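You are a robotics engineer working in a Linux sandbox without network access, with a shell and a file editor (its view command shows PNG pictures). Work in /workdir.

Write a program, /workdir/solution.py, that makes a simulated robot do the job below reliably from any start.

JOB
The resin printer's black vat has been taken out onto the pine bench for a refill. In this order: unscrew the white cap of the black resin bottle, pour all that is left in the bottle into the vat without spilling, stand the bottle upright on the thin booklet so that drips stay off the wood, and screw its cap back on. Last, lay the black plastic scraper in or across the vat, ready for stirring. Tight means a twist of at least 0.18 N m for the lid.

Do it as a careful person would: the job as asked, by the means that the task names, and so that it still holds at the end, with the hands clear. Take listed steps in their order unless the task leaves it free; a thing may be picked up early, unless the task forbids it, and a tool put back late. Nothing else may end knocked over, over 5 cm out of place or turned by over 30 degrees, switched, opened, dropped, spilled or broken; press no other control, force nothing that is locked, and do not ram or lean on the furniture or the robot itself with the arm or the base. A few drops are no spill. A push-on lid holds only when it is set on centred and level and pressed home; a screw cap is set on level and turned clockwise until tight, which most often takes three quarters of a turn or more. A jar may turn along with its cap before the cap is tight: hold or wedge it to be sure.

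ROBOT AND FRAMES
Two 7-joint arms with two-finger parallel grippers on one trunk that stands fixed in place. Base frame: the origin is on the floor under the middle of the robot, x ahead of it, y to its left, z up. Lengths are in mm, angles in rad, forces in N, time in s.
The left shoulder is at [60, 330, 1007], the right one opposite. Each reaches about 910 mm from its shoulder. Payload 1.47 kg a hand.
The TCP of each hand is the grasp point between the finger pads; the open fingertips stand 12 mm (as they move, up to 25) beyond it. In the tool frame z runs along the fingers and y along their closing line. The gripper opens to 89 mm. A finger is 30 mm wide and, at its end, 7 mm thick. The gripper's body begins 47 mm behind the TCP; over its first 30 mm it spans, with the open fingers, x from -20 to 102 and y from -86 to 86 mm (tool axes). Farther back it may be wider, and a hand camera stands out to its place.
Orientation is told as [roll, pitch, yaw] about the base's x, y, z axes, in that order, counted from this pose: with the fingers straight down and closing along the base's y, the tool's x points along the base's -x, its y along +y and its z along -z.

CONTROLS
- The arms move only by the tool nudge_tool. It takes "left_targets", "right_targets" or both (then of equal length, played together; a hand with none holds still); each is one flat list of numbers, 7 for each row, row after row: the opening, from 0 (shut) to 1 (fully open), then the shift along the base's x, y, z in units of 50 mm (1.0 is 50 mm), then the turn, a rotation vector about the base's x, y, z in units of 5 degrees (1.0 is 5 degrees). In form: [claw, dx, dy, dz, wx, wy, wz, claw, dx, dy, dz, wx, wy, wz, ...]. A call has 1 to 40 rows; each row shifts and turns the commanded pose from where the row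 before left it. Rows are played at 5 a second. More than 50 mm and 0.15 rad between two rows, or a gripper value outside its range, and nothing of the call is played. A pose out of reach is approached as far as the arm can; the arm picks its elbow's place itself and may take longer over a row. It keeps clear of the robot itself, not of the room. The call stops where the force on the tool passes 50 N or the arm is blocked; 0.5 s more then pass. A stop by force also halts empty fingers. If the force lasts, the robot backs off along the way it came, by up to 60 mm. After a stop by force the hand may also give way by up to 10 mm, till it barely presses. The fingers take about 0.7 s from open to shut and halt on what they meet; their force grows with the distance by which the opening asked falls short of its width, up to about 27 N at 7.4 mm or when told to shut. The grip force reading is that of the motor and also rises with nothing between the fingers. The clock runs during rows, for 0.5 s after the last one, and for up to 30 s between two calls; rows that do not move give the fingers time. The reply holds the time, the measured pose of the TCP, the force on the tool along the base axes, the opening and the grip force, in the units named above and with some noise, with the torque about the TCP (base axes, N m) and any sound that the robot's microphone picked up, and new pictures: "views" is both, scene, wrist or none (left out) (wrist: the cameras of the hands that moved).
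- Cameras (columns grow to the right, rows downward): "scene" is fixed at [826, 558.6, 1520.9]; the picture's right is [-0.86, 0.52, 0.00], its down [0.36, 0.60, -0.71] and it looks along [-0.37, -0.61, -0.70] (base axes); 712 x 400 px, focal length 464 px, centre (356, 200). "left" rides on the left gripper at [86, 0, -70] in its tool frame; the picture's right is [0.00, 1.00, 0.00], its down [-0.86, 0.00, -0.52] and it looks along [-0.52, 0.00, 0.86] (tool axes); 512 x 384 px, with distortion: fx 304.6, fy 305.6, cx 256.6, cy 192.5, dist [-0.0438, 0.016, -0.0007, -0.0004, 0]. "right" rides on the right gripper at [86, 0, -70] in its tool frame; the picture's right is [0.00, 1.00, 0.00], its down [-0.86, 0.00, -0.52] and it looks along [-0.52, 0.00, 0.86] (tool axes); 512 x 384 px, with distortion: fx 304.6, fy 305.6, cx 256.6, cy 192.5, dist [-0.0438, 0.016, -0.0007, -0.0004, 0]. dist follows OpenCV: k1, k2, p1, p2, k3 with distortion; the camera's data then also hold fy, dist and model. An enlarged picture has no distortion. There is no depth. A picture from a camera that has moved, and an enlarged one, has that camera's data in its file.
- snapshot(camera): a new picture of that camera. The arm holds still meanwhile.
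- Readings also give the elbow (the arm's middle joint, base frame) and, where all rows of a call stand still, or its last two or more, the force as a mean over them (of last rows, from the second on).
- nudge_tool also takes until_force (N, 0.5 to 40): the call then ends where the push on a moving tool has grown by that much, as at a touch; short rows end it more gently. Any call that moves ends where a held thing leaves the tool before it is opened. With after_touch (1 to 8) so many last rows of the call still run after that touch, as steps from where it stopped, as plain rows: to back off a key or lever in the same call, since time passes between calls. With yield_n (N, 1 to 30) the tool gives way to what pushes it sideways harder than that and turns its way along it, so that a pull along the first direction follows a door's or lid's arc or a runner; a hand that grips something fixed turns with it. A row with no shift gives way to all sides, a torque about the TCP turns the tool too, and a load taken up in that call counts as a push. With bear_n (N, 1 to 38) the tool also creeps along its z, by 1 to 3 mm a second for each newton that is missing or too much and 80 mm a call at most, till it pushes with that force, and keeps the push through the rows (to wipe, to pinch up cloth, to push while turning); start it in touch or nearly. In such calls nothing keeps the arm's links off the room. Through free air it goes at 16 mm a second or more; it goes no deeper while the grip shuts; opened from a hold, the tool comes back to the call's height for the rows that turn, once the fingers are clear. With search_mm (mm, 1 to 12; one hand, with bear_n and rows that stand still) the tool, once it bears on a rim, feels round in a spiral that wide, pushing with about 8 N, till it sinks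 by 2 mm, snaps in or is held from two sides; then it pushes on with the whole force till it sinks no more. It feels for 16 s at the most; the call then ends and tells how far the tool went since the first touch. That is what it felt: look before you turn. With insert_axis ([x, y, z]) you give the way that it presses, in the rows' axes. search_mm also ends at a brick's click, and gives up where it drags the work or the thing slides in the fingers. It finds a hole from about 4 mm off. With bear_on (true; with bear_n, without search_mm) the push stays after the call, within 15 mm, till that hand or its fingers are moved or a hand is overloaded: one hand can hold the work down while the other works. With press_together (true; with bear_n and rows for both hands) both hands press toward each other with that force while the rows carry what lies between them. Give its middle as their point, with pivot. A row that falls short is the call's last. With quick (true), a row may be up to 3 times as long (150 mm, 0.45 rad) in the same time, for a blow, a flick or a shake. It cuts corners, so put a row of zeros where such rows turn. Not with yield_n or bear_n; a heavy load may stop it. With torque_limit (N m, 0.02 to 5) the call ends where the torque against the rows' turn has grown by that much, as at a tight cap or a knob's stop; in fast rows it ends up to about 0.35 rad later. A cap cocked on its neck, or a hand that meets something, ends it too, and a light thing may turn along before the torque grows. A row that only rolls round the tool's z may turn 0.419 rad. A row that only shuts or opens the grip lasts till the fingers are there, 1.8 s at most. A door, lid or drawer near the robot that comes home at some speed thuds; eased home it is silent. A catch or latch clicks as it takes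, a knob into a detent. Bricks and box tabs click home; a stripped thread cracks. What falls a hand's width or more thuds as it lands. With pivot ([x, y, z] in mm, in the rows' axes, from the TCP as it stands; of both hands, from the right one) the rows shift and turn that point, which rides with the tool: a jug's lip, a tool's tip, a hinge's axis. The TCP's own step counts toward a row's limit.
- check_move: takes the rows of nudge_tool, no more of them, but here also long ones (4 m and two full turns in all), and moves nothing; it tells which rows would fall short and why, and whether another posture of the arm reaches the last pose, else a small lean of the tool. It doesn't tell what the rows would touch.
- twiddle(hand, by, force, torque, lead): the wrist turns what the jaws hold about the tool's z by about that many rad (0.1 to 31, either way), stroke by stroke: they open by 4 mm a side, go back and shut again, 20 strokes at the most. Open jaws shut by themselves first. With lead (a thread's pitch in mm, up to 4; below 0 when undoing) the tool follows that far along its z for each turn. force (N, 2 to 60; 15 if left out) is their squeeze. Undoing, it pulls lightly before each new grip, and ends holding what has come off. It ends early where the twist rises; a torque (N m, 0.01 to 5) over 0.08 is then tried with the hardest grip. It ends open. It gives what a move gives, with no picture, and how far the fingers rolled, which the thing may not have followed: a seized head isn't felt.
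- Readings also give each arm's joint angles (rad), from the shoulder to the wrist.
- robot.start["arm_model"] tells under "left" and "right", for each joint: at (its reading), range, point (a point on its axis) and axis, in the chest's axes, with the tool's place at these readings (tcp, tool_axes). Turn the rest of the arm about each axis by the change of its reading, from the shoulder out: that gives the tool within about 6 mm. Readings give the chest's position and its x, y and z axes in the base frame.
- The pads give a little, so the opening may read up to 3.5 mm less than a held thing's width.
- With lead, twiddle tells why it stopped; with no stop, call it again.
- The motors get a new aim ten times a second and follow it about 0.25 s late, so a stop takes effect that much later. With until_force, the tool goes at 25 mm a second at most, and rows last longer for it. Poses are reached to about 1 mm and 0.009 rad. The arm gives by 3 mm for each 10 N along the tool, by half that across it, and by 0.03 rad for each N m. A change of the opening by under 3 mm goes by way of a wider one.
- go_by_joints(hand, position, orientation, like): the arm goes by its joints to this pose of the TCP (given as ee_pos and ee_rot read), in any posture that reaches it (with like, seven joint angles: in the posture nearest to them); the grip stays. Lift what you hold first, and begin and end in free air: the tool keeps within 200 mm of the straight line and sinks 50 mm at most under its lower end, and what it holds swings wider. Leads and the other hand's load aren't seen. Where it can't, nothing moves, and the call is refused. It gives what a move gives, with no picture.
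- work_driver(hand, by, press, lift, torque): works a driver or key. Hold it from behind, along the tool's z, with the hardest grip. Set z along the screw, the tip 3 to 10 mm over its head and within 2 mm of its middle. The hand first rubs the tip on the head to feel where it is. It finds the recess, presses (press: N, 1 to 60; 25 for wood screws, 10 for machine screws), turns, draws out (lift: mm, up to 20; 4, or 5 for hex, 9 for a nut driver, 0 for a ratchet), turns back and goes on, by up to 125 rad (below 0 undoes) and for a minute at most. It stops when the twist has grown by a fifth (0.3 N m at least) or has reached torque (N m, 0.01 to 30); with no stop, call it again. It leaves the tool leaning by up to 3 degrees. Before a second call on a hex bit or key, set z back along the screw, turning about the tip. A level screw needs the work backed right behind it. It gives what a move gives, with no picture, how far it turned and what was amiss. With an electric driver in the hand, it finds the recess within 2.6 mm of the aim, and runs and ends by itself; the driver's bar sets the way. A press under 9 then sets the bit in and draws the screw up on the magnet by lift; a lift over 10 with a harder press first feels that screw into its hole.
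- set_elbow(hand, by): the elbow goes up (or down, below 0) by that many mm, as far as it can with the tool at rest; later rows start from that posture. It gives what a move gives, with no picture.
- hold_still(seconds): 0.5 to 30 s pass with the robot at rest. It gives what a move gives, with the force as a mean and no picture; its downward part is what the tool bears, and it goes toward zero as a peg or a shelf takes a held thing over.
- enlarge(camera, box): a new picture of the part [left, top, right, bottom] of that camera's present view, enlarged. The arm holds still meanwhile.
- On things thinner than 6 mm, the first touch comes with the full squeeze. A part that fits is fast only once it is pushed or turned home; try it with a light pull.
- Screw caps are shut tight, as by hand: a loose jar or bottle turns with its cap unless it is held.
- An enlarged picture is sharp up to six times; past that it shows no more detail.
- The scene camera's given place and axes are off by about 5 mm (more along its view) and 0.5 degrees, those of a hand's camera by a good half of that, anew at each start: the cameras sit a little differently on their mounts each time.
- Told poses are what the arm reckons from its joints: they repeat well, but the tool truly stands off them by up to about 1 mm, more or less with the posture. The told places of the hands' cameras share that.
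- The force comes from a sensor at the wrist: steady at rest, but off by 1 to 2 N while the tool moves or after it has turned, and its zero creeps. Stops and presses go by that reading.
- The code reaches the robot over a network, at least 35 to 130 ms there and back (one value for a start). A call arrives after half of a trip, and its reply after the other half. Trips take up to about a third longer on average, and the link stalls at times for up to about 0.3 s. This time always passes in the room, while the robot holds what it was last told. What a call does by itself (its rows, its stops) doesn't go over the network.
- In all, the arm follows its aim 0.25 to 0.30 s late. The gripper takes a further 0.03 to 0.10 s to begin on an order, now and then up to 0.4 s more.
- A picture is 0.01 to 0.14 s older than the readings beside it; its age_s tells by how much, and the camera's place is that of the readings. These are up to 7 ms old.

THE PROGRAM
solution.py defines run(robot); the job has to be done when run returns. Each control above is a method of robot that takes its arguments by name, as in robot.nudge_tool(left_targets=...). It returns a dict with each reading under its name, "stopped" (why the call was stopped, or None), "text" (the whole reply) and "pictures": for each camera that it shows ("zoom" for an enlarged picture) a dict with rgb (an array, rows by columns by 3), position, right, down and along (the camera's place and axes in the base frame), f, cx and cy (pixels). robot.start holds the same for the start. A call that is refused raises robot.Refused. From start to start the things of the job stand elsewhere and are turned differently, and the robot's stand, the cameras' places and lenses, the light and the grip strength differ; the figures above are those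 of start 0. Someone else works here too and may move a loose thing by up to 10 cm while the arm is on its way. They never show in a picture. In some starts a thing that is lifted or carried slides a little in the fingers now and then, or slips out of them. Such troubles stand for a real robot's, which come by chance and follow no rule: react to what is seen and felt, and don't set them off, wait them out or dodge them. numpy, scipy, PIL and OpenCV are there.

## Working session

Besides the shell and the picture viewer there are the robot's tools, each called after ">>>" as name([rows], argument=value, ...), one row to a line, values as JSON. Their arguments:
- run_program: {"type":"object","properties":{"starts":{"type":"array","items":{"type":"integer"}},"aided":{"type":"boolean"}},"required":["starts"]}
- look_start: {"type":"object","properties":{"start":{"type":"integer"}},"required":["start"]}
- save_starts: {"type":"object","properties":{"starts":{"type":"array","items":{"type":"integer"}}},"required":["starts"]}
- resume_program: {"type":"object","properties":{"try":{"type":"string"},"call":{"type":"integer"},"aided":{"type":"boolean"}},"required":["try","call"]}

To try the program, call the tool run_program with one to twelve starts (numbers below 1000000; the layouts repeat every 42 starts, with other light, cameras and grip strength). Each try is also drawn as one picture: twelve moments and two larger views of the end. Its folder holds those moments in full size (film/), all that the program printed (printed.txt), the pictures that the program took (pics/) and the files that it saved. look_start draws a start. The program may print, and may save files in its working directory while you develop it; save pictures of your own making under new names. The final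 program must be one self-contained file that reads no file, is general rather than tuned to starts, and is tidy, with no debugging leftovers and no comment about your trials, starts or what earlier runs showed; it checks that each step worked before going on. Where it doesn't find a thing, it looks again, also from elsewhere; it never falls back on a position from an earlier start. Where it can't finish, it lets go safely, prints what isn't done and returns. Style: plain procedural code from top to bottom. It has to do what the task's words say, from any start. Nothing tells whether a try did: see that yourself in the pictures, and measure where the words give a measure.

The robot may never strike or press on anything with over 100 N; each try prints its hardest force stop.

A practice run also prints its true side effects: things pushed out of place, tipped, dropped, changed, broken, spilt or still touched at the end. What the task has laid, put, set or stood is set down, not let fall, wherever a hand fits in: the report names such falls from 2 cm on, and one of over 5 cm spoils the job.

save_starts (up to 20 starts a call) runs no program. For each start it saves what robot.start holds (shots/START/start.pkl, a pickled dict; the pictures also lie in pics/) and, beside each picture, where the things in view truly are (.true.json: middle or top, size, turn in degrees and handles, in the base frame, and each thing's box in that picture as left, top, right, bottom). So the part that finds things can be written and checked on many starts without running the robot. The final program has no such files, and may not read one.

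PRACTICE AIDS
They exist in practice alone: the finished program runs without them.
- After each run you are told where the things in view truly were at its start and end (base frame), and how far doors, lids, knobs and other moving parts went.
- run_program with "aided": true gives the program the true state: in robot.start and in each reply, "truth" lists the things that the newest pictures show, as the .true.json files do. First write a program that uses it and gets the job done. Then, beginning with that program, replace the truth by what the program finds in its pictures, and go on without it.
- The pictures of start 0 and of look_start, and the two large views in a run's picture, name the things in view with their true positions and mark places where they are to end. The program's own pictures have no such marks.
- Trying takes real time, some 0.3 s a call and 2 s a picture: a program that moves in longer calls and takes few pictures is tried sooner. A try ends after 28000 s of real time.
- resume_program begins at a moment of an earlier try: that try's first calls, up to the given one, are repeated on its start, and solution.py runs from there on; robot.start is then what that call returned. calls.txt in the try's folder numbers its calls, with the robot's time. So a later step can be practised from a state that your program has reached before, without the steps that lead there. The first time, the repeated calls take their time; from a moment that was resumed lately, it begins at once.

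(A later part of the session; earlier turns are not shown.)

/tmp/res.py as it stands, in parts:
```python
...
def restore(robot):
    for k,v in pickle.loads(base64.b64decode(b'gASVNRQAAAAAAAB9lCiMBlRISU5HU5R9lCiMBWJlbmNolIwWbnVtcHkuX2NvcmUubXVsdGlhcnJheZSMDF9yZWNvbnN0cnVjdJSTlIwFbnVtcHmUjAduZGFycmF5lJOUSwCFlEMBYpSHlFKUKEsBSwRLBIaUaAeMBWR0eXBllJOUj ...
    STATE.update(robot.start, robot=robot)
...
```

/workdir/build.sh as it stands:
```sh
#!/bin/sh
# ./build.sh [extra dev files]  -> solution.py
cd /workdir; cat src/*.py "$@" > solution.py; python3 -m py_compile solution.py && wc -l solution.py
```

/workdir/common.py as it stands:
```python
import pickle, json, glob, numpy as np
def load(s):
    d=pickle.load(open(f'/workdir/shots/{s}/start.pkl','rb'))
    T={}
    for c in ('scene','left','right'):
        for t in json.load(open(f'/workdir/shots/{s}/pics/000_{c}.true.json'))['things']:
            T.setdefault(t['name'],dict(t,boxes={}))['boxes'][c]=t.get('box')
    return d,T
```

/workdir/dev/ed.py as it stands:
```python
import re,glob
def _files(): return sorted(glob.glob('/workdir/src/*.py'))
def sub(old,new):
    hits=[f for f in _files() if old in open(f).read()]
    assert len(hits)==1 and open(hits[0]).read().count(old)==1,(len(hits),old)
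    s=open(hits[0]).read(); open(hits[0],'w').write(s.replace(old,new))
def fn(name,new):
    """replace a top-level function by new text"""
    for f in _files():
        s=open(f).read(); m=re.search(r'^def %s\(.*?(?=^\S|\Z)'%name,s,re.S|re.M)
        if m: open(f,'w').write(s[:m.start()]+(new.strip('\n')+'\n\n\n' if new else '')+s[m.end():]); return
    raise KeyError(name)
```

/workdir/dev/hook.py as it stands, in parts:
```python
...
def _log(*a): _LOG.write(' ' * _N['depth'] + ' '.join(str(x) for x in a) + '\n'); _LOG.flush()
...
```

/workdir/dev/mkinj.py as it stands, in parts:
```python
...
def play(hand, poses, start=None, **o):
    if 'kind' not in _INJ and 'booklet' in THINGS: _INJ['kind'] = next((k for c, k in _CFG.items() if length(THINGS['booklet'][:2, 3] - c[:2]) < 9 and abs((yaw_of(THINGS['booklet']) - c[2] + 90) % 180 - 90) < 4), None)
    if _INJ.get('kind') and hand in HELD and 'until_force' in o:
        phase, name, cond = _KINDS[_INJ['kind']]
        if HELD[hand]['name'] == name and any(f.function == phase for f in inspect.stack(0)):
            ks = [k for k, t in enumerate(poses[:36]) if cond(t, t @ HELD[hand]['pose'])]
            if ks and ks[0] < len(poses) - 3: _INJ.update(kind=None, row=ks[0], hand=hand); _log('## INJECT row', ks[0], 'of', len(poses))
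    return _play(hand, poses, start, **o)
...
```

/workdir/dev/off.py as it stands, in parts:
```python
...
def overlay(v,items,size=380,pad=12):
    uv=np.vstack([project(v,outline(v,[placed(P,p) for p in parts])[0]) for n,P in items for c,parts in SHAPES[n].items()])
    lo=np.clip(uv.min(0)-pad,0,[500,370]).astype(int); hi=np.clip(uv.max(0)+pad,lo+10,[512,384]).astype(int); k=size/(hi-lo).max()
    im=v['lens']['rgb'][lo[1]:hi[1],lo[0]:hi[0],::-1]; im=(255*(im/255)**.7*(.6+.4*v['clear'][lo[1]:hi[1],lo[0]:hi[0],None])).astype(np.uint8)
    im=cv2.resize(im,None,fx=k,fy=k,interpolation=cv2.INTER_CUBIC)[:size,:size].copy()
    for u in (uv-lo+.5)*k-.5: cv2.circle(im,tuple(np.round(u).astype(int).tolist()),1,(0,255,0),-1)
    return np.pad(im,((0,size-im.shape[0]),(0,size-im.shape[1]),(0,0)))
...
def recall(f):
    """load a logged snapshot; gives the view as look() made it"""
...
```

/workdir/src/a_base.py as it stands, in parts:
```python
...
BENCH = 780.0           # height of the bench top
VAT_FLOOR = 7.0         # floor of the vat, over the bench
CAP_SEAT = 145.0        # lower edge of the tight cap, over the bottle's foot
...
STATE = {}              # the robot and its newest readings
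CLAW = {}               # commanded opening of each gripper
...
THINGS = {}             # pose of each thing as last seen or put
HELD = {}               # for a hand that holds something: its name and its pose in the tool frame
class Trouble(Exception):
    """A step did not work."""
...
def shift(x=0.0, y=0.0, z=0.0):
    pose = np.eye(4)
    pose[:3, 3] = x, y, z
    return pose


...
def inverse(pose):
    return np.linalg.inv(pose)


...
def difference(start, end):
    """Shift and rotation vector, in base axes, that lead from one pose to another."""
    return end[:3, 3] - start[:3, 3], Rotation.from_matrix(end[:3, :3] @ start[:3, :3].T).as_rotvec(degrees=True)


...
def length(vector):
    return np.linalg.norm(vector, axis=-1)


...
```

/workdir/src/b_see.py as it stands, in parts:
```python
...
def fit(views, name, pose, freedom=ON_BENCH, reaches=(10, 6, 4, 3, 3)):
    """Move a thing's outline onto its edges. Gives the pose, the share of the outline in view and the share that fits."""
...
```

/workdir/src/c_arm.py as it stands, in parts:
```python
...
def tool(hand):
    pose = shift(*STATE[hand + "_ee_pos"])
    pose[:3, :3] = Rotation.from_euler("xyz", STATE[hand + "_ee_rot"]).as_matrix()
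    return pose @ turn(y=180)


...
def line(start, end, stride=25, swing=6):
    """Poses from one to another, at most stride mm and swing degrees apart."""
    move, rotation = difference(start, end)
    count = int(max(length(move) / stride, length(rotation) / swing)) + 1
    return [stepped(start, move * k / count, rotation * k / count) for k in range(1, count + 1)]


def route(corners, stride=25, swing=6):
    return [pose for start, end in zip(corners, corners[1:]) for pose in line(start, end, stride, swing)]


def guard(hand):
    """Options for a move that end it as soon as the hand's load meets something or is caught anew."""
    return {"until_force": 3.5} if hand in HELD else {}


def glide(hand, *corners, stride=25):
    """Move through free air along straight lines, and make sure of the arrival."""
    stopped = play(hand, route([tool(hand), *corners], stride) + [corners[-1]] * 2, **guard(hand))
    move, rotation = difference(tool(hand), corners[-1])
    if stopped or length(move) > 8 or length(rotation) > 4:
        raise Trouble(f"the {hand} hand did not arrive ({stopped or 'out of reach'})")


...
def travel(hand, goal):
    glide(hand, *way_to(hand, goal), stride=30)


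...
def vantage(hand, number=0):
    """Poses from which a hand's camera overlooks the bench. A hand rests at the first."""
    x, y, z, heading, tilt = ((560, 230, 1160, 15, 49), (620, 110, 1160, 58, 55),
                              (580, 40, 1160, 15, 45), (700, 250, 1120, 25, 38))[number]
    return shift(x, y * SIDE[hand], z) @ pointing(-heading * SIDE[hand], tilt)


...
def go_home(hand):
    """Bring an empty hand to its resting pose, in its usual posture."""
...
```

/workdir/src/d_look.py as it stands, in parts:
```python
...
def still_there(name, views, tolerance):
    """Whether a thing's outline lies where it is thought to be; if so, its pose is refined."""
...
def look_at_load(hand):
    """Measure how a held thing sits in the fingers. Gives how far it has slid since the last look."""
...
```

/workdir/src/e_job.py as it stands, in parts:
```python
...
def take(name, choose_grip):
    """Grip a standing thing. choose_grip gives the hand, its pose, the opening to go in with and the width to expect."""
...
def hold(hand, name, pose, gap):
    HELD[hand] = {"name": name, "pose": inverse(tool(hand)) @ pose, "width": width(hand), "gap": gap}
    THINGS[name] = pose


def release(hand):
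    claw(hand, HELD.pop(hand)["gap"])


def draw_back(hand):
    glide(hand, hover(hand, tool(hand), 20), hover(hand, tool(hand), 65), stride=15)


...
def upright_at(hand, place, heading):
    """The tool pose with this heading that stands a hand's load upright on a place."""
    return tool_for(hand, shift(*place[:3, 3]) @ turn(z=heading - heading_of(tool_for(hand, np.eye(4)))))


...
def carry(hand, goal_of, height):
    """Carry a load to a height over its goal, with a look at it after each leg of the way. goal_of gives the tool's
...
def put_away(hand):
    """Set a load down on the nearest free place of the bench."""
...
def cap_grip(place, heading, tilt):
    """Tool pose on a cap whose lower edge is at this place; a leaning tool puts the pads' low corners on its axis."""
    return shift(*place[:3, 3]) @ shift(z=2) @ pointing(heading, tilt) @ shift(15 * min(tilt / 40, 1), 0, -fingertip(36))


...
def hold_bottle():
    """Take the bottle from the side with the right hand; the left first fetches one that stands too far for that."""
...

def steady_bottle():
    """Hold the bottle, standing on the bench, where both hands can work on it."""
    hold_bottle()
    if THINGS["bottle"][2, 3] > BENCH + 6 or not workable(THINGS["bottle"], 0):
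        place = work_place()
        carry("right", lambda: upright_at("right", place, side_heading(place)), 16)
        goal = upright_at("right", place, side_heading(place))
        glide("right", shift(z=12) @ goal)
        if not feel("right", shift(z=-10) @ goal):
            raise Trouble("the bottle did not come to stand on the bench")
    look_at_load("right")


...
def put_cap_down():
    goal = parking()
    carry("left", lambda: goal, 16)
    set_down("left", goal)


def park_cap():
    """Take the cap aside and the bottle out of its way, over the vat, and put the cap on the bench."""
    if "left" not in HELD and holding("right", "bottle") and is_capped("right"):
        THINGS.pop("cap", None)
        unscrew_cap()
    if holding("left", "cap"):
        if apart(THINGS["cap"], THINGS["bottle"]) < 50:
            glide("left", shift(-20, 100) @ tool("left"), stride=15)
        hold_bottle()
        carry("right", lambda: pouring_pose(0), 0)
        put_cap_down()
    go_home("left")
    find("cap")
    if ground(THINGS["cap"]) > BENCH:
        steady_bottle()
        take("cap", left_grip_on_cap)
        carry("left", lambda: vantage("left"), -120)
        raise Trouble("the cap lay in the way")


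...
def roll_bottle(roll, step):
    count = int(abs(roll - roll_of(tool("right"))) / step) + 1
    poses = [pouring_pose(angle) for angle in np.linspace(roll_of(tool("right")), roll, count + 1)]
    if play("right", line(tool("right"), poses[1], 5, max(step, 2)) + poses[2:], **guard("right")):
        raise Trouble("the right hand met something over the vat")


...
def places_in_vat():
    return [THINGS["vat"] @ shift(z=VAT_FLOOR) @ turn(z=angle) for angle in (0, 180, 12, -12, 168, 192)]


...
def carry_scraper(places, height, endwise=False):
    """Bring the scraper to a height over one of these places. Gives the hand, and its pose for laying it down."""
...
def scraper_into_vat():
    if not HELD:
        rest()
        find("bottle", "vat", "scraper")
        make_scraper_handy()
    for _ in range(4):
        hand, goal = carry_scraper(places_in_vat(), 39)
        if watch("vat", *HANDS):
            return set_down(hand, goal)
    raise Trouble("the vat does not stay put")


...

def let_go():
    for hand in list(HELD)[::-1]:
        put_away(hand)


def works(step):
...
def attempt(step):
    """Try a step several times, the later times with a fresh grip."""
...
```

```bash
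cd /workdir; cat runs/026_start25/printed.txt | head -30 | cut -c1-160; ./ctx 026_start25 "met something over" 60 10
```

```text
park cap: the cap slipped in the left hand
pour: the right hand met something over the vat
recover: the right hand met something over the vat
pour: the right hand met something over the vat
recover: the right hand met something over the vat
pour: the right hand met something over the vat
pour: the right hand met something over the vat
recover: the right hand met something over the vat
pour: the right hand met something over the vat
recover: the right hand met something over the vat
Not done: pour the resin; stand the bottle on the booklet; screw the cap back on; lay the scraper in the vat; check the result
calls 304 time 655.3
 < True vat <617,50,780 h90 t0> ERR [-3.3 0.4 0. ] -0.4
 < watch True 
 > carry right _ 0
 [102] t197 r <607,57,914 h52 t80> F[0.02,-0.02,-1.18] w70.0 
 < 0 bottle <609,59,825 h-27 t0> ERR [ 0.3 1.6 -1. ] [-87.1 0.3 16.8]
 [104] t201 r <572,91,914 h43 t80> F[-1.5,-0.4,0.1] w70.0 
 < True vat <616,51,780 h90 t0> ERR [-4.1 0.7 0. ] -0.5
 < watch True 
 [106] t202 hold r <572,91,914 h43 t80> F[-1.75,-0.51,0.02] w70.0 
 < load -0.02 
 < 2 bottle <525,133,850 h-33 t45> ERR [-0.1 0.7 -0.2] truetilt 44 [-87.7 -0.5 15.5]
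 [108] t209 r <565,105,899 h21 t81> F[-0.9,-0.2,-0.3] w70.0 
 [109] t211 hold r <565,105,899 h21 t81> F[-0.81,-0.25,-0.16] w70.0 
 < load 0.16 
 < 1 bottle <505,165,874 h136 t74> ERR [-0.1 0.9 -0. ] truetilt 74 [-87.5 0.1 15.3]
 [111] t216 r <570,107,901 h-65 t80> F[-0.6,0.3,-0.4] w70.0 
 [112] t218 hold r <570,107,901 h-65 t80> F[-0.4,0.22,-0.57] w70.0 
 < load 0.57 
 < 1 bottle <512,174,904 h132 t87> ERR [ 0.5 1.2 -0.4] truetilt 93 [-87.3 0.8 16.2]
 [114] t222 r <578,104,898 h-104 t81> F[-0.3,0.3,-0.2] w70.0 
 [115] t224 hold r <578,104,898 h-104 t81> F[-0.3,0.3,0.02] w70.0 
 < load -0.02 
 < 0 bottle <526,171,925 h130 t72> ERR [ 0.1 1.7 -0.6] truetilt 108 [-87.3 0.6 16.7]
 [117] t229 r <594,97,893 h-116 t80> F[-0.2,0.0,0.2] w70.0 
 [118] t231 hold r <594,96,893 h-116 t80> F[-0.18,0.37,0.06] w70.0 
 < load -0.06 
 < 2 bottle <558,158,946 h128 t53> ERR [1.1 0.9 0.3] truetilt 126 [-86.9 -0.9 16.6]
 [120] t237 r <615,83,914 h-123 t81> F[0.1,0.5,0.4] w70.0 
 [121] t239 hold r <615,83,913 h-123 t81> F[0.03,0.43,0.36] w70.0 
 < load -0.36 
 [122] t254 hold r <615,83,913 h-123 t81> F[-0.03,0.45,0.32] w70.0 
 < load -0.32 
 < 2 bottle <600,131,986 h128 t34> ERR [ 0.9 1.2 -0.3] truetilt 146 [-86.9 0.7 16.7]
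 [124] t260 r <566,106,901 h4 t80> F[0.8,-1.0,-3.0] w70.0 stopped in row 21 force
 !! pour Trouble('the right hand met something over the vat')
> recover
 < 0 bottle <506,170,885 h134 t79> ERR [-0.2 0.7 0. ] truetilt 80 [-87.3 0.8 16.5]
 [126] t264 r <593,70,919 h50 t81> F[2.4,-0.1,-2.4] w70.0 stopped in row 19 force
 !! recover Trouble('the right hand met something over the vat')
> pour
```

```bash
cd /workdir; ./lg 026_start25 126 200 | grep -v "hold\|load\|bottle <\|watch\|vat <" | head -50 | cut -c1-120; grep -n "stopped in row 21" runs/026_start25/log.txt | head -1 | cut -c1-300; cat runs/026_start25/calls.txt | sed -n 124p | cut -c1-600
```

```text
 [126] r <593,70,919 h50 t81> F[2.4,-0.1,-2.4] w70.0 STOP 19 force on the
 !! recover Trouble('the right hand met something over the vat')
> pour
 > carry right _ 0
 [128] r <606,58,914 h52 t80> F[0.66,0.1,-0.99] w70.0 
 [130] r <572,92,914 h42 t80> F[-1.6,-0.5,0.7] w70.0 
 [134] r <565,104,900 h21 t81> F[-0.8,-0.2,0.4] w70.0 
 [137] r <569,107,900 h-68 t81> F[-0.5,0.2,0.3] w70.0 
 [140] r <578,105,898 h-104 t80> F[-0.3,0.1,-0.3] w70.0 
 [143] r <594,96,892 h-116 t80> F[-0.1,0.7,0.5] w70.0 
 [146] r <615,83,914 h-123 t81> F[-0.1,0.6,0.4] w70.0 
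 [150] r <564,105,899 h21 t81> F[0.9,-1.1,-3.2] w70.0 STOP 22 force on the
 !! pour Trouble('the right hand met something over the vat')
> recover
 [152] r <604,60,915 h52 t81> F[2.7,0.5,-2.8] w69.4 STOP 19 force on the
 !! recover Trouble('the right hand met something over the vat')
> pour
 > carry right _ 0
 [154] r <607,57,913 h52 t81> F[0.11,0.05,-0.45] w69.4 
 [156] r <572,91,914 h43 t80> F[-1.9,-0.5,0.7] w69.4 
 [160] r <565,106,900 h21 t81> F[-1.1,0.0,0.6] w69.4 
 [163] r <569,107,900 h-67 t81> F[-0.6,0.0,0.0] w69.4 
 [166] r <578,104,898 h-103 t80> F[-0.2,0.4,-0.2] w69.4 
 [169] r <594,97,893 h-116 t80> F[-0.3,0.5,0.2] w69.4 
 [172] r <615,82,914 h-123 t80> F[0.2,0.3,0.3] w69.4 
 [176] r <566,102,898 h32 t81> F[1.1,-1.2,-3.4] w69.4 STOP 25 force on the
 !! pour Trouble('the right hand met something over the vat')
> recover
 [178] r <608,58,914 h52 t81> F[2.5,0.8,-2.4] w69.4 
> put_away right
 > carry right _ 16
 [179] r <608,58,914 h52 t81> F[-0.09,0.0,-0.53] w69.4 
 [181] r <741,117,914 h52 t81> F[0.35,0.03,-0.49] w68.7 
 [183] r <741,116,884 h52 t81> F[0.04,0.1,-0.46] w68.7 
 > set_down right <742,118,869 h52 t80>
 [185] r <742,118,885 h52 t80> F[-0.07,-0.13,-0.56] w68.7 
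 [186] r <743,118,868 h52 t80> F[0.3,0.3,0.5] w68.7 STOP 11 force on the
 [187] r <743,118,868 h52 t80> F[0.17,0.15,0.14] w88.7 
 [188] r <682,41,888 h52 t80> F[-0.08,0.11,0.08] w88.7 
> pour
 > take bottle _
 [189] r <682,41,888 h52 t80> F[0.05,0.17,-0.1] w88.7 
 [190] r <670,40,889 h48 t80> F[0.24,-0.25,-0.13] w88.7 
 [192] r <693,64,882 h47 t80> F[0.32,0.15,-0.33] w88.7 
 [194] r <706,78,879 h47 t80> F[0.1,-0.2,0.1] w88.7 
 [196] r <717,91,875 h47 t80> F[0.0,0.3,-0.1] w88.7 
 [198] r <730,104,871 h47 t80> F[0.1,0.0,-0.3] w88.7 
 [200] r <742,117,868 h47 t80> F[0.1,0.2,0.0] w88.7 
292: [124] t260 nudg r <566,106,901 h4 t80> F[0.8, -1.0, -3.0] T[0.29, -0.19, 0.18] w70.0 q[ 0.3  0.5  0.4  2.   2.8  0.7 -1.7] stopped in row 21 (right hand): the force on the tool changed by as much as was asked; the 
124 259.5 s nudge_tool
```

```bash
cd /workdir; cat runs/026_start24/printed.txt | head -30 | cut -c1-160; ./ctx 026_start24 "slip\|slid" 6 70
```

```text
park cap: the bottle slipped in the right hand
park cap: the bottle could not be gripped
park cap: the bottle could not be gripped
pour: the bottle could not be gripped
pour: the bottle could not be gripped
pour: the bottle could not be gripped
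pour: the bottle could not be gripped
pour: the bottle could not be gripped
Not done: pour the resin; stand the bottle on the booklet; screw the cap back on; lay the scraper in the vat; check the result
calls 587 time 852.9
 < 1 bottle <700,238,825 h-16 t1> ERR [ 2.1 -0.1 -0.2] truetilt 1 [-87.4 0.2 16.7]
 ## INJECT row 14 of 19
 [92] t147 r <680,-2,923 h44 t82> F[-0.3,-2.3,10.1] w48.7 stopped in row 17 force
 !! carry Trouble('the bottle slipped in the right hand')
> recover
 > catch_bottle
 < 16 bottle <696,12,784 h-27 t3> ERR [-0.8 -3.6 -0.5] [-134.9 0.5 40.1]
 < 2 cap <678,332,954 h95 t1> ERR [-0.5 -0.6 -0.9] truetilt 1 [-1.9 -0.9 26.4]
 [95] t148 r <680,-2,925 h44 t81> F[-1.0,-1.3,7.6] w46.1 
 [96] t149 r <680,-2,929 h44 t81> F[-0.7,-1.4,6.0] w41.5 
 [97] t150 r <679,-2,927 h44 t81> F[-0.5,-0.3,0.5] w0.0 stopped in row 1 (right hand): the held thing left the tool; the commanded
 [98] t152 r <679,-2,927 h44 t81> F[-0.1,-0.07,0.32] w88.7 
 [99] t155 r <609,-69,947 h44 t81> F[-0.22,-0.01,0.47] w88.7 
> park_cap
 > take bottle _
 [100] t156 r <609,-69,947 h44 t81> F[-0.05,0.05,0.41] w88.7 
 > travel right <618,-59,893 h42 t80>
 [101] t157 r <618,-59,892 h42 t80> F[0.1,-0.05,0.01] w88.7 
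 ## MOVED resin bottle [700.0,19.0,863.0] [713.0,28.0,863.0] 0
 < False bottle <696,12,784 h-27 t3> ERR [-13.8 -12.6 -0.5]
 > find bottle
 < False bottle <696,12,784 h-27 t3> ERR [-13.8 -12.6 -0.5]
 > travel right <560,-220,1130 h28 t80>
 [105] t161 r <560,-220,1131 h28 t80> F[-0.29,-0.24,0.65] w88.7 
 [106] t164 go_b r <560,-230,1160 h15 t49> F[-0.2,0.0,0.4] w88.7 
 > travel right <560,-230,1160 h15 t49>
 [107] t165 r <559,-230,1161 h15 t49> F[-0.06,0.05,0.54] w88.7 
 < True bottle <713,26,787 h-1 t0> ERR [ 0.2 -2.4 3. ]
 > travel left <560,230,1160 h-15 t49>
 [110] t176 l <561,231,1160 h-15 t49> F[0.25,-0.06,-0.26] w34.8 
 [111] t177 go_b l <560,230,1160 h-15 t49> F[0.1,-0.2,-0.4] w34.8 
 [112] t180 go_b r <560,-220,1130 h28 t80> F[-0.5,0.0,0.4] w88.7 
 [113] t181 r <560,-220,1130 h28 t80> F[-0.27,-0.05,0.42] w88.7 
 > travel right <636,-45,896 h43 t80>
 [114] t185 r <636,-45,896 h42 t80> F[0.04,0.2,0.13] w88.7 
 < False bottle <713,26,787 h-1 t0> ERR [ 0.2 -2.4 3. ]
 > find bottle
```

```bash
cd /workdir; cat dev/off.py | head -60; A=1 ./lg 026_start24 114 135 | cut -c1-120 | head -50
```

```text
import sys,time,pickle,glob; sys.path[:0]=['/workdir']
exec(''.join(open(f).read() for f in sorted(glob.glob('/workdir/src/*.py'))))
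from common import load
np.set_printoptions(suppress=True,precision=2,linewidth=200)
def toolof(d,h):
    T=shift(*d[h+'_ee_pos']); T[:3,:3]=Rotation.from_euler('xyz',d[h+'_ee_rot']).as_matrix()@np.diag([-1,1,-1.]); return T
CAM=shift(86,0,-70); CAM[:3,:3]=np.column_stack([[0,1,0],[-.8560,0,-.5170],[-.5170,0,.8560]])
def mount_of(pic):
    v=make_view(pic,np.eye(4)); t=v['pose']@inverse(CAM)
    p,seen,q=fit([v],'fingers',t,(3,3,4,.3,.3,.3),(20,12,6,4,3))
    return inverse(v['pose'])@t@inverse(p)@v['pose']
def overlay(v,items,size=380,pad=12):
    uv=np.vstack([project(v,outline(v,[placed(P,p) for p in parts])[0]) for n,P in items for c,parts in SHAPES[n].items()])
    lo=np.clip(uv.min(0)-pad,0,[500,370]).astype(int); hi=np.clip(uv.max(0)+pad,lo+10,[512,384]).astype(int); k=size/(hi-lo).max()
    im=v['lens']['rgb'][lo[1]:hi[1],lo[0]:hi[0],::-1]; im=(255*(im/255)**.7*(.6+.4*v['clear'][lo[1]:hi[1],lo[0]:hi[0],None])).astype(np.uint8)
    im=cv2.resize(im,None,fx=k,fy=k,interpolation=cv2.INTER_CUBIC)[:size,:size].copy()
    for u in (uv-lo+.5)*k-.5: cv2.circle(im,tuple(np.round(u).astype(int).tolist()),1,(0,255,0),-1)
    return np.pad(im,((0,size-im.shape[0]),(0,size-im.shape[1]),(0,0)))
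def sheet(ims,cols=4,name='/tmp/m.png'):
    ims=ims+[0*ims[0]]*(-len(ims)%cols); cv2.imwrite(name,np.vstack([np.hstack(ims[i:i+cols]) for i in range(0,len(ims),cols)]))
def recall(f):
    """load a logged snapshot; gives the view as look() made it"""
    if not f.endswith('.pkl'): r,n=f.split('/'); f=glob.glob(f'/workdir/runs/{r}*/c{int(n):03d}.pkl')[0]
    d=pickle.load(open(f,'rb')); d['pic']['rgb']=cv2.imdecode(d['pic']['rgb'],1)
    for k in('STATE','THINGS','HELD','MOUNT','CLAW'): globals()[k].clear(); globals()[k].update(d[k])
    if len(MOUNT)<2: MOUNT.update(pickle.load(open(sorted(glob.glob(f[:f.rindex('/')]+'/c*.pkl'))[-1],'rb'))['MOUNT'])
    class R:
        def snapshot(self,camera): return {'pictures':{camera:d['pic']}}
    STATE['robot']=R(); STATE['true']=d['true']; STATE['hand']=d['hand']; return look(d['hand'])
def classes(v):
    im=v['lens']['rgb'][...,::-1]; c=np.dstack([v['white'],v['dark'],v['wood']])*255*(.4+.6*v['clear'][...,None])
    return im,c.astype(np.uint8)
 [114] r <636,-45,896 h42 t80> F[0.04,0.2,0.13] w88.7 
 [115] snap right
 > locate bottle _
 < search ((0.36,<729,43,780 h0 t0>),(0.33,<708,19,780 h0 t0>),(0.29,<651,-32,780 h0 t0>)) 
 < fit (<720,32,787 h17 t0>,1.00,0.26) 
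 < fit (<711,23,787 h-3 t0>,1.00,0.30) 
 < fit (<649,-34,787 h5 t0>,0.88,0.16) 
 < False bottle <713,26,787 h-1 t0> ERR [ 0.2 -2.4 3. ]
 > find bottle
 [116] snap right
 [117] snap left
 > locate bottle _ 1000
 < search ((0.34,<714,28,780 h0 t0>),(0.24,<651,-35,780 h0 t0>),(0.19,<672,-11,780 h0 t0>)) 
 < fit (<715,27,787 h-1 t0>,2.00,0.27) 
 < fit (<649,-34,787 h0 t0>,1.22,0.13) 
 < fit (<673,-10,787 h-2 t0>,1.82,0.04) 
 < False bottle <713,26,787 h-1 t0> ERR [ 0.2 -2.4 3. ]
 > travel right <560,-220,1130 h28 t80>
 [118] r <560,-220,1130 h28 t80> F[-0.41,-0.61,0.36] w88.7 
 [119] go_b r <560,-230,1161 h15 t49> F[-0.1,0.1,0.4] w88.7 
 > travel right <560,-230,1160 h15 t49>
 [120] r <560,-230,1159 h15 t49> F[-0.17,0.0,0.52] w88.7 
 [121] snap right
 [122] snap left
 > locate bottle _ 1000
 < search ((0.37,<714,28,780 h0 t0>),(0.24,<645,-20,780 h0 t0>),(0.18,<699,-20,780 h0 t0>)) 
 < fit (<713,27,787 h-2 t0>,2.00,0.42) 
 < fit (<654,-17,787 h-5 t0>,2.00,0.09) 
 < fit (<704,-19,787 h0 t0>,2.00,0.08) 
 < True bottle <713,27,787 h-2 t0> ERR [ 0.2 -0.8 3. ]
 [123] go_b r <560,-220,1130 h28 t80> F[-0.2,-0.2,0.6] w88.7 
 [124] r <560,-220,1130 h28 t80> F[-0.16,-0.22,0.52] w88.7 
 > travel right <636,-44,896 h43 t80>
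 [125] r <636,-44,895 h43 t80> F[0.02,0.07,0.32] w88.7 
 [126] snap right
 > locate bottle _
 < search ((0.36,<729,43,780 h0 t0>),(0.32,<708,19,780 h0 t0>),(0.29,<648,-32,780 h0 t0>)) 
 < fit (<718,30,787 h9 t0>,1.00,0.24) 
 < fit (<710,23,787 h23 t0>,1.00,0.36) 
 < fit (<648,-34,787 h-1 t0>,0.88,0.17) 
 < False bottle <713,27,787 h-2 t0> ERR [ 0.2 -0.8 3. ]
 > find bottle
 [127] snap right
 [128] snap left
 > locate bottle _ 1000
 < search ((0.33,<714,28,780 h0 t0>),(0.23,<648,-32,780 h0 t0>),(0.19,<672,-14,780 h0 t0>)) 
 < fit (<714,27,787 h-10 t0>,2.00,0.27) 
 < fit (<648,-33,787 h8 t0>,1.19,0.13) 
 < fit (<677,-11,787 h-1 t0>,1.83,0.07) 
 < False bottle <713,27,787 h-2 t0> ERR [ 0.2 -0.8 3. ]
```

```bash
cd /workdir; cat > /tmp/a.py <<'E'
exec(open('/workdir/dev/off.py').read())
v=recall('026_start24/115')
t=STATE['true']['resin bottle']['centre']; P=shift(t[0],t[1],784)
print(fit([v],'open bottle',P)[1:], still_there('bottle',[v],7))
im=v['lens']['rgb'][...,::-1]
o=overlay(v,[('open bottle',P)],384)
cv2.imwrite('/tmp/m.png',np.hstack([im,o]))
E
python3 /tmp/a.py
```

```text
(np.float64(1.0), np.float64(0.5824175824175825)) False
```

View /tmp/m.png

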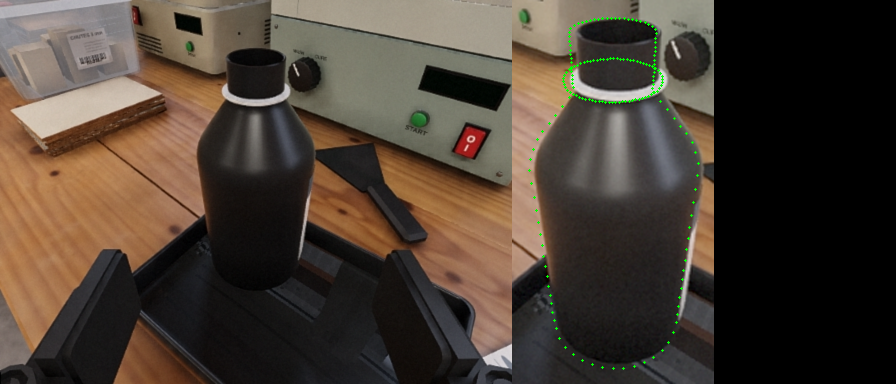

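```bash
cd /workdir; cp -r src dev/src_v3; cat > /tmp/e.py <<'E'
exec(open('/workdir/dev/ed.py').read())
sub("VAT_FLOOR = 7.0 ","VAT_FLOOR = 4.0 ")
sub("carry_scraper(places_in_vat(), 39)","carry_scraper(places_in_vat(), 42)")
fn('guard','''def convey(hand, poses):
    """Take the tool through poses. With a load it stops at the least touch, and goes on only if that has not slid."""
    if hand not in HELD:
        return play(hand, poses)
    stopped = play(hand, poses, until_force=3.5)
    if stopped and look_at_load(hand) < 5:
        done = np.argmin([length(np.concatenate(difference(tool(hand), pose))) for pose in poses])
        stopped = play(hand, poses[done:], until_force=7)
    return stopped
''')
sub("stopped = play(hand, route([tool(hand), *corners], stride) + [corners[-1]] * 2, **guard(hand))","stopped = convey(hand, route([tool(hand), *corners], stride) + [corners[-1]] * 2)")
sub('''if play("right", line(tool("right"), poses[1], 5, max(step, 2)) + poses[2:], **guard("right")):''','''if convey("right", line(tool("right"), poses[1], 5, max(step, 2)) + poses[2:]):''')
E
python3 /tmp/e.py; grep -n "guard" src/*.py | head; cat dev/mkinj.py | head -70; cat dev/mkres.py
```

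```text
# python3 dev/mkinj.py start:kind ... -> /tmp/inj.py  (test-only: relaxes the grip once, to exercise the recovery)
import sys; sys.path[:0]=['/workdir']
from common import load
cfg={}
for a in sys.argv[1:]:
    s,k=a.split(':'); d,T=load(int(s)%42); cfg[tuple(T['booklet']['centre'][:2])+(T['booklet']['yaw'],)]=k
open('/tmp/inj.py','w').write('_CFG=%r\n'%cfg+'''
import inspect
_INJ = {}
def _rim(p): return abs(abs(placed(inverse(THINGS['vat']), p[:3, 3])[0]) - 95) < 12
_KINDS = {
 'rim': ('park_cap', 'bottle', lambda t, p: _rim(p)),
 'invat': ('park_cap', 'bottle', lambda t, p: apart(p, THINGS['vat']) < 50),
 'roll30': ('bottle_over_vat', 'bottle', lambda t, p: roll_of(t) > 18),
 'roll60': ('pour', 'bottle', lambda t, p: roll_of(t) > 58),
 'roll100': ('pour', 'bottle', lambda t, p: roll_of(t) > 100),
 'roll140': ('pour', 'bottle', lambda t, p: roll_of(t) > 140),
 'rim2': ('stand_on_booklet', 'bottle', lambda t, p: _rim(p)),
 'invat2': ('stand_on_booklet', 'bottle', lambda t, p: True),
 'book': ('stand_on_booklet', 'bottle', lambda t, p: apart(p, THINGS['booklet']) < 70),
 'capl0': ('park_cap', 'cap', lambda t, p: True),
 'capl1': ('park_cap', 'cap', lambda t, p: apart(p, THINGS['bottle']) > 25),
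 'capvat': ('seat_cap', 'cap', lambda t, p: apart(p, THINGS['vat']) < 50),
 'capl': ('put_cap_down', 'cap', lambda t, p: p[2, 3] < 930),
 'capr': ('seat_cap', 'cap', lambda t, p: p[2, 3] > 850),
 'scr': ('scraper_into_vat', 'scraper', lambda t, p: apart(p, THINGS['vat']) < 90),
 'scr0': ('scraper_into_vat', 'scraper', lambda t, p: p[2, 3] > 820),
 'botl': ('hold_bottle', 'bottle', lambda t, p: True),
}
_play = play
def play(hand, poses, start=None, **o):
    if 'kind' not in _INJ and 'booklet' in THINGS: _INJ['kind'] = next((k for c, k in _CFG.items() if length(THINGS['booklet'][:2, 3] - c[:2]) < 9 and abs((yaw_of(THINGS['booklet']) - c[2] + 90) % 180 - 90) < 4), None)
    if _INJ.get('kind') and hand in HELD and 'until_force' in o:
        phase, name, cond = _KINDS[_INJ['kind']]
        if HELD[hand]['name'] == name and any(f.function == phase for f in inspect.stack(0)):
            ks = [k for k, t in enumerate(poses[:36]) if cond(t, t @ HELD[hand]['pose'])]
            if ks and ks[0] < len(poses) - 3: _INJ.update(kind=None, row=ks[0], hand=hand); _log('## INJECT row', ks[0], 'of', len(poses))
    return _play(hand, poses, start, **o)
_call2 = call
def call(control, **k):
    if 'row' in _INJ and control == 'nudge_tool':
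        h = _INJ['hand']; r = _INJ.pop('row'); rows = np.reshape(k[h + '_targets'], (-1, 7))
        n = 2 if length(rows[r, 1:4]) > 0.16 else 5
        rows[r:min(r + n, len(rows) - 1), 0] = (width(h) + 4) / 89; k[h + '_targets'] = rows.ravel().tolist()
    return _call2(control, **k)
''')
# python3 dev/mkres.py RUN/snapshotcall  -> /tmp/res.py with restore(robot)
import sys,pickle,glob,base64
r,n=sys.argv[1].split('/'); f=[f for f in sorted(glob.glob(f'/workdir/runs/{r}*/c*.pkl')) if int(f[-7:-4])<=int(n)][-1]
d=pickle.load(open(f,'rb')); keep={k:d[k] for k in('THINGS','HELD','MOUNT','CLAW')}; keep['STATE']={k:v for k,v in d['STATE'].items() if k not in('truth','text')}
if 'DONE' in d: keep['DONE']=d['DONE']
open('/tmp/res.py','w').write(f'''
import base64
def restore(robot):
    for k,v in pickle.loads(base64.b64decode({base64.b64encode(pickle.dumps(keep))!r})).items(): globals()[k].update(v)
    STATE.update(robot.start, robot=robot)
def yaw():
    t = {{x['name']: x for x in STATE['robot'].snapshot(camera='right').get('truth') or []}}
    if 'lid' in t: _log('YAW', t['resin bottle']['yaw'], (t['lid']['yaw'] - t['resin bottle']['yaw']) % 360, t['lid']['centre'], t['lid']['tilt'], t.get('booklet', {{}}).get('yaw'))
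    return t
''')
```

```bash
cd /workdir; for r in runs/02[46]_*; do echo $r $(grep -c "stopped in row" $r/log.txt) $(grep "!!" $r/log.txt | cut -c1-90 | sed 's/ *!! //' | sort | uniq -c | head -4 | tr '\n' ';'); done | cut -c1-330
```

```text
runs/024_start10 18
runs/024_start11 3 1 carry Trouble('the bottle slipped in the right hand'); 7 find Trouble('the bottle was not found');
runs/024_start17 9 1 carry Trouble('the scraper slipped in the left hand');
runs/024_start18 9
runs/024_start19 9 1 carry Trouble('the bottle slid in the right hand'); 1 pour Trouble('the right hand met something over the vat');
runs/024_start20 0 5 find Trouble('the vat was not found');
runs/024_start21 1 1 carry Trouble('the bottle slipped in the right hand'); 4 find Trouble('the bottle was not found');
runs/024_start22 10 1 carry Trouble('the scraper slipped in the right hand');
runs/026_start11 9
runs/026_start20 2 4 find Trouble('the bottle was not found'); 1 pour Trouble('the bottle slipped in the right hand');
runs/026_start24 5 1 carry Trouble('the bottle slipped in the right hand'); 7 take Trouble('the bottle could not be gripped');
runs/026_start25 13 1 park_cap Trouble('the cap slipped in the left hand'); 5 pour Trouble('the right hand met something over the vat'); 4 recover Trouble('the right hand met something over the vat');
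runs/026_start26 3 4 find Trouble('the cap was not found'); 1 park_cap Trouble('the cap slipped in the left hand');
runs/026_start27 11 1 carry Trouble('the bottle slipped in the right hand');
runs/026_start29 8
```

```bash
cd /workdir; cat > /tmp/e.py <<'E'
exec(open('/workdir/dev/ed.py').read())
sub('''        steady_bottle()
        take("cap", left_grip_on_cap)
        carry("left", lambda: vantage("left"), -120)
        raise Trouble("the cap lay in the way")
''','''        let_go()
        take("cap", left_grip_on_cap)
        put_cap_down()
        go_home("left")
''')
sub("and put the cap on the bench.","and put the cap on the bare bench.")
E
python3 /tmp/e.py
grep -n "> park_cap" -B3 -A4 runs/026_start11/log.txt | cut -c1-150; grep -n "MOVED\|> scraper_into\|!!" runs/020_start11/log.txt | head | cut -c1-150; A=1 ./lg 020_start11 225 250 | grep "snap\|^ *\[" | head -30
```

```text
236- [101] t162 nudg l <707,227,965 h94 t0> F[-0.1, 0.2, -0.2] T[-0.03, -0.02, 0.01] w35.1 q[-0.   0.7  0.3  1.1 -0.2  1.4  1.9]  
237- [102] t164 nudg l <707,227,978 h94 t0> F[-0.2, 0.2, 0.3] T[-0.03, -0.03, 0.0] w35.1 q[-0.   0.7  0.3  1.  -0.2  1.4  1.9]  
238- [103] t165 nudg l <707,227,978 h94 t0> F[-0.05, 0.17, 0.36] T[-0.01, -0.01, 0.01] w35.1 q[-0.   0.7  0.3  1.  -0.2  1.4  1.9]  
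239:> park_cap
240- [104] t170 nudg l <687,327,979 h94 t0> F[-0.12, -0.13, -0.53] T[0.01, -0.04, 0.0] w35.1 q[-0.2  0.6  0.3  1.2 -0.1  1.4  1.7]  
241- > carry right _ 0
242-  [105] t171 nudg r <707,226,884 h55 t80> F[0.1, 0.0, -1.0] T[-0.01, 0.02, 0.02] w69.6 q[ 0.6  1.1  0.2  1.   2.4  0.4 -2.7]  
243-  > look_at_load right
529:> scraper_into_vat
565:  ## MOVED plastic scraper [868.0, -148.0, 786.0] [914.0, -191.0, 786.0] 0
580:  !! take Trouble('the scraper is out of reach')
584:> scraper_into_vat
609:   !! take Trouble('the scraper is out of reach')
611:> scraper_into_vat
633:   !! take Trouble('the scraper is out of reach')
635:> scraper_into_vat
657:   !! take Trouble('the scraper is out of reach')
659:> scraper_into_vat
 [225] r <630,-206,959 h4 t40> F[-0.5,0.4,30.5] w35.1 
 [226] r <630,-206,960 h4 t40> F[-0.33,0.06,2.45] w35.1 
 [227] r <630,-206,959 h4 t40> F[-0.06,0.1,0.47] w54.0 
 [228] r <618,-207,1024 h4 t40> F[-0.08,-0.09,0.1] w54.0 
 [229] r <560,-230,1159 h15 t49> F[-0.33,-0.04,0.15] w54.0 
 [230] go_b r <560,-230,1160 h15 t49> F[-0.1,0.1,0.5] w54.0 
 [231] snap right
 [232] snap left
 [233] r <560,-230,1160 h15 t49> F[-0.22,0.11,-0.07] w69.9 
 [234] r <820,-131,880 h-20 t30> F[0.27,0.04,0.06] w69.9 
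 [235] snap right
 [236] r <824,-133,851 h-20 t30> F[-0.08,-0.19,0.32] w42.0 
 [237] snap right
 [238] r <824,-132,850 h-20 t30> F[-0.18,-0.39,0.35] w69.9 
 [239] r <820,-131,880 h-20 t30> F[-0.04,-0.39,0.15] w69.9 
 [240] snap right
 [241] r <820,-131,880 h-20 t30> F[0.04,-0.19,0.19] w81.9 
 [242] r <811,-128,945 h-20 t30> F[-0.31,-0.23,0.24] w81.9 
 [243] r <560,-230,1160 h15 t49> F[-0.55,-0.12,-0.17] w81.9 
 [244] go_b r <560,-230,1160 h15 t49> F[-0.3,-0.3,0.1] w81.9 
 [245] snap right
 [246] snap left
 [247] snap right
 [248] snap left
 [249] snap right
 [250] snap left
```

```bash
cd /workdir; python3 dev/mkres.py 020_start11/246; cat > /tmp/x.py <<'E'

def run(robot):
    restore(robot)
    try:
        print(attempt(scraper_into_vat), attempt(check_bottle))
    except Exception: _log(traceback.format_exc()); print(traceback.format_exc()[-600:])
E
./build.sh dev/hook.py /tmp/res.py /tmp/x.py
```

```text
1632 solution.py
```

>>> resume_program(try="020_start11", call=244, aided=true)

```text
start 11: the program ran to its end; ended at 519 s after 46 calls; force stops 0; side effects: none; picture: runs/027_start11/film.png
truly, at the start (base frame, mm): resin bottle middle [887.0, 159.0, 859.0], turned 102.0 degrees; resin vat middle [620.0, 50.0, 795.0], turned 90.0 degrees; booklet middle [645.0, -206.0, 782.0], turned 62.0 degrees; plastic scraper middle [900.0, -131.0, 786.0], turned 96.0 degrees
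truly, at the end (base frame, mm): resin bottle middle [632.0, -205.0, 863.0], turned 45.0 degrees; resin vat middle [620.0, 50.0, 795.0], turned 90.0 degrees; booklet middle [642.0, -206.0, 782.0], turned 62.0 degrees; plastic scraper middle [618.0, 53.0, 793.0], turned -102.0 degrees; lid middle [632.0, -205.0, 938.0], turned 56.0 degrees; tile case front clasp middle [806.0, 493.0, 966.0], turned to -0.0 degrees (shut 0.0, open 60.0); plywood card middle [737.0, 372.0, 806.0], turned 1.0 degrees; plywood card middle [740.0, 373.0, 802.0], turned 1.0 degrees; plywood card middle [740.0, 373.0, 798.0], turned -1.0 degrees; wash and cure station door middle [951.0, 52.0, 1127.0], turned to 0.0 degrees (shut 0.0, open 110.0); plywood card middle [740.0, 374.0, 794.0], turned 0.0 degrees; wooden tile middle [762.0, 543.0, 938.0], turned -8.0 degrees; plywood card middle [737.0, 372.0, 790.0], turned -1.0 degrees; plywood card middle [738.0, 371.0, 786.0], turned 0.0 degrees; plywood card middle [740.0, 372.0, 782.0], turned 1.0 degrees
truly, parts that move: tile case front clasp turns from 0 (shut) to 60 (open) degrees: -0 at the start, -0 to -0 on the way, -0 at the end; wash and cure station door turns from 0 (shut) to 110 (open) degrees: 0 at the start, 0 to 0 on the way, 0 at the end; wash and cure station power switch turns from -7 (shut) to 7 (open) degrees: -7 at the start, -7 to -7 on the way, -7 at the end; wash and cure station start button slides from 0 (shut) to 3 (open) mm: -0 at the start, -0 to -0 on the way, -0 at the end; wash and cure station mode dial turns from 0 (shut) to 70 (open) degrees: -0 at the start, -0 to -0 on the way, -0 at the end; resin printer print button slides from 0 (shut) to 3 (open) mm: -0 at the start, -0 to -0 on the way, -0 at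 the end
True True
```

```bash
cd /workdir; ./lg 027_start11 0 50 | cut -c1-120 | head -70
```

```text
> scraper_into_vat
 > find bottle vat scraper
 < True bottle <632,-206,784 h3 t0> ERR [-0.3 -0.8 0. ]
 < True vat <618,53,780 h90 t0> ERR [-2.1 2.6 0. ] -0.0
 < True scraper <914,-191,780 h160 t0> ERR [0.3 0. 0. ] 0.1
 > make_scraper_handy
 > drag_scraper
 [3] r <560,-230,1160 h15 t49> F[-0.23,-0.2,0.14] w0.0 
 [4] r <842,-188,848 h60 t60> F[0.43,0.16,-0.13] w0.0 
 < True scraper <914,-192,780 h160 t0> ERR [-0.3 -0.8 0. ] -0.1
 [6] r <845,-180,825 h60 t60> F[0.25,-0.01,-0.38] w0.0 
 [7] r <846,-180,817 h60 t60> F[-0.1,0.0,0.6] w0.0 STOP 7 force on the
 [8] r <864,-145,817 h60 t60> F[-0.1,-0.6,0.5] w0.0 
 [9] r <856,-160,882 h60 t60> F[-0.23,-0.08,-0.12] w0.0 
 [10] r <856,-160,882 h60 t60> F[-0.27,-0.13,-0.14] w69.9 
 < drag_scraper right 
 ## MOVED plastic scraper [914.0,-191.0,786.0] [933.0,-156.0,786.0] 0
 < True scraper <933,-156,780 h160 t0> ERR [ 0.4 -0.3 0. ] 0.4
 > take scraper _
 [12] r <856,-160,882 h60 t60> F[-0.31,-0.07,-0.21] w69.9 
 [13] r <853,-125,881 h-20 t51> F[-0.22,0.27,0.35] w70.5 
 < True scraper <933,-157,780 h160 t0> ERR [ 0.3 -0.7 0. ] 0.1
 [15] r <857,-126,860 h-20 t50> F[-0.02,0.24,0.32] w42.3 
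 < True scraper <933,-157,780 h160 t0> ERR [ 0.1 -0.6 0. ] 0.1
 [17] r <861,-127,848 h-20 t50> F[0.2,0.3,0.4] w42.3 
 < True scraper <933,-157,780 h160 t0> ERR [ 0.4 -0.7 0. ] 0.1
 [19] r <862,-128,835 h-20 t50> F[0.4,0.0,0.1] w42.3 
 < True scraper <933,-156,780 h160 t0> ERR [-0. -0.3 0. ] 0.2
 [21] r <865,-129,824 h-20 t50> F[0.2,-0.2,-0.2] w42.3 
 < True scraper <933,-157,780 h160 t0> ERR [ 0.2 -0.6 0. ] 0.1
 [23] r <868,-130,811 h-20 t50> F[0.8,0.4,0.2] w42.3 
 < True scraper <933,-157,780 h160 t0> ERR [ 0.5 -0.5 0. ] 0.2
 [25] r <867,-130,812 h-20 t50> F[0.39,0.24,0.75] w24.3 
 < 1 scraper <932,-156,780 h160 t1> ERR [-0.7 0. -0.3] 0.4 [20.7 -0.8 74.2]
 > carry right _ 42
 [27] r <868,-129,829 h-20 t50> F[0.2,-0.1,-0.6] w24.3 
 < 1 scraper <933,-156,797 h160 t1> ERR [ 0.3 -0.3 -1.2] 0.2 [21.1 -0.5 75.2]
 [29] r <800,-148,930 h-20 t50> F[0.09,0.08,-0.2] w24.3 
 < 1 scraper <866,-174,898 h160 t1> ERR [ 0.7 -0.8 -1.3] 0.5 [20.5 -1.2 75.1]
 [31] r <540,-51,931 h78 t49> F[-0.05,-0.05,-0.83] w24.3 
 < 0 scraper <557,17,896 h-102 t0> ERR [-0.2 0.2 -1.9] 0.3 truetilt 1 [20.5 -1.6 75.3]
 [33] r <600,-15,860 h78 t49> F[0.04,-0.2,-0.17] w24.3 
 < 0 scraper <617,53,825 h-102 t0> ERR [-0.4 -0.2 -2. ] 0.3 truetilt 1 [20.5 -1.6 75.3]
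 < True vat <619,50,780 h89 t0> ERR [-0.8 0.2 0. ] -0.9
 < watch True 
 > set_down right <601,-15,818 h78 t49>
 [37] r <601,-16,860 h77 t49> F[0.12,0.11,-0.33] w24.3 
 [38] r <601,-15,815 h77 t49> F[0.3,0.0,0.6] w24.3 STOP 24 force on the
 [39] r <601,-15,816 h77 t49> F[-0.02,-0.08,0.16] w42.0 
 [40] r <597,-30,880 h77 t49> F[0.08,0.06,-0.01] w42.0 
> check_bottle
 [41] r <560,-231,1160 h15 t49> F[-0.12,-0.04,-0.11] w42.0 
 [42] go_b r <560,-230,1160 h15 t49> F[0.0,0.2,-0.2] w42.0 
 > find bottle vat
 < True bottle <632,-206,784 h3 t0> ERR [-0.4 -0.8 0. ]
 < True vat <619,52,780 h90 t0> ERR [-1.4 2.5 0. ] 0.5
 < True booklet <642,-206,780 h62 t0> ERR [ 0.1 -0.1 0. ] -0.3
```

```bash
cd /workdir; python3 dev/mkres.py 026_start11/103; cat > /tmp/x.py <<'E'

def run(robot):
    restore(robot)
    try:
        CLAW['left'] = 0
        hold("left", "cap", tool("left") @ inverse(cap_grip(np.eye(4), 0, 0)), 54)
        glide("left", shift(-20, 100) @ tool("left"), stride=15)
        put_away('right'); go_home('right')
        travel('left', upright_at('left', shift(0, 30, 50) @ THINGS['vat'], -20))
        release('left'); draw_back('left'); go_home('left')
        hold_bottle()
        print(attempt(park_cap), attempt(pour))
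    except Exception: _log(traceback.format_exc()); print(traceback.format_exc()[-600:])
E
./build.sh dev/hook.py /tmp/res.py /tmp/x.py
```

```text
1639 solution.py
```

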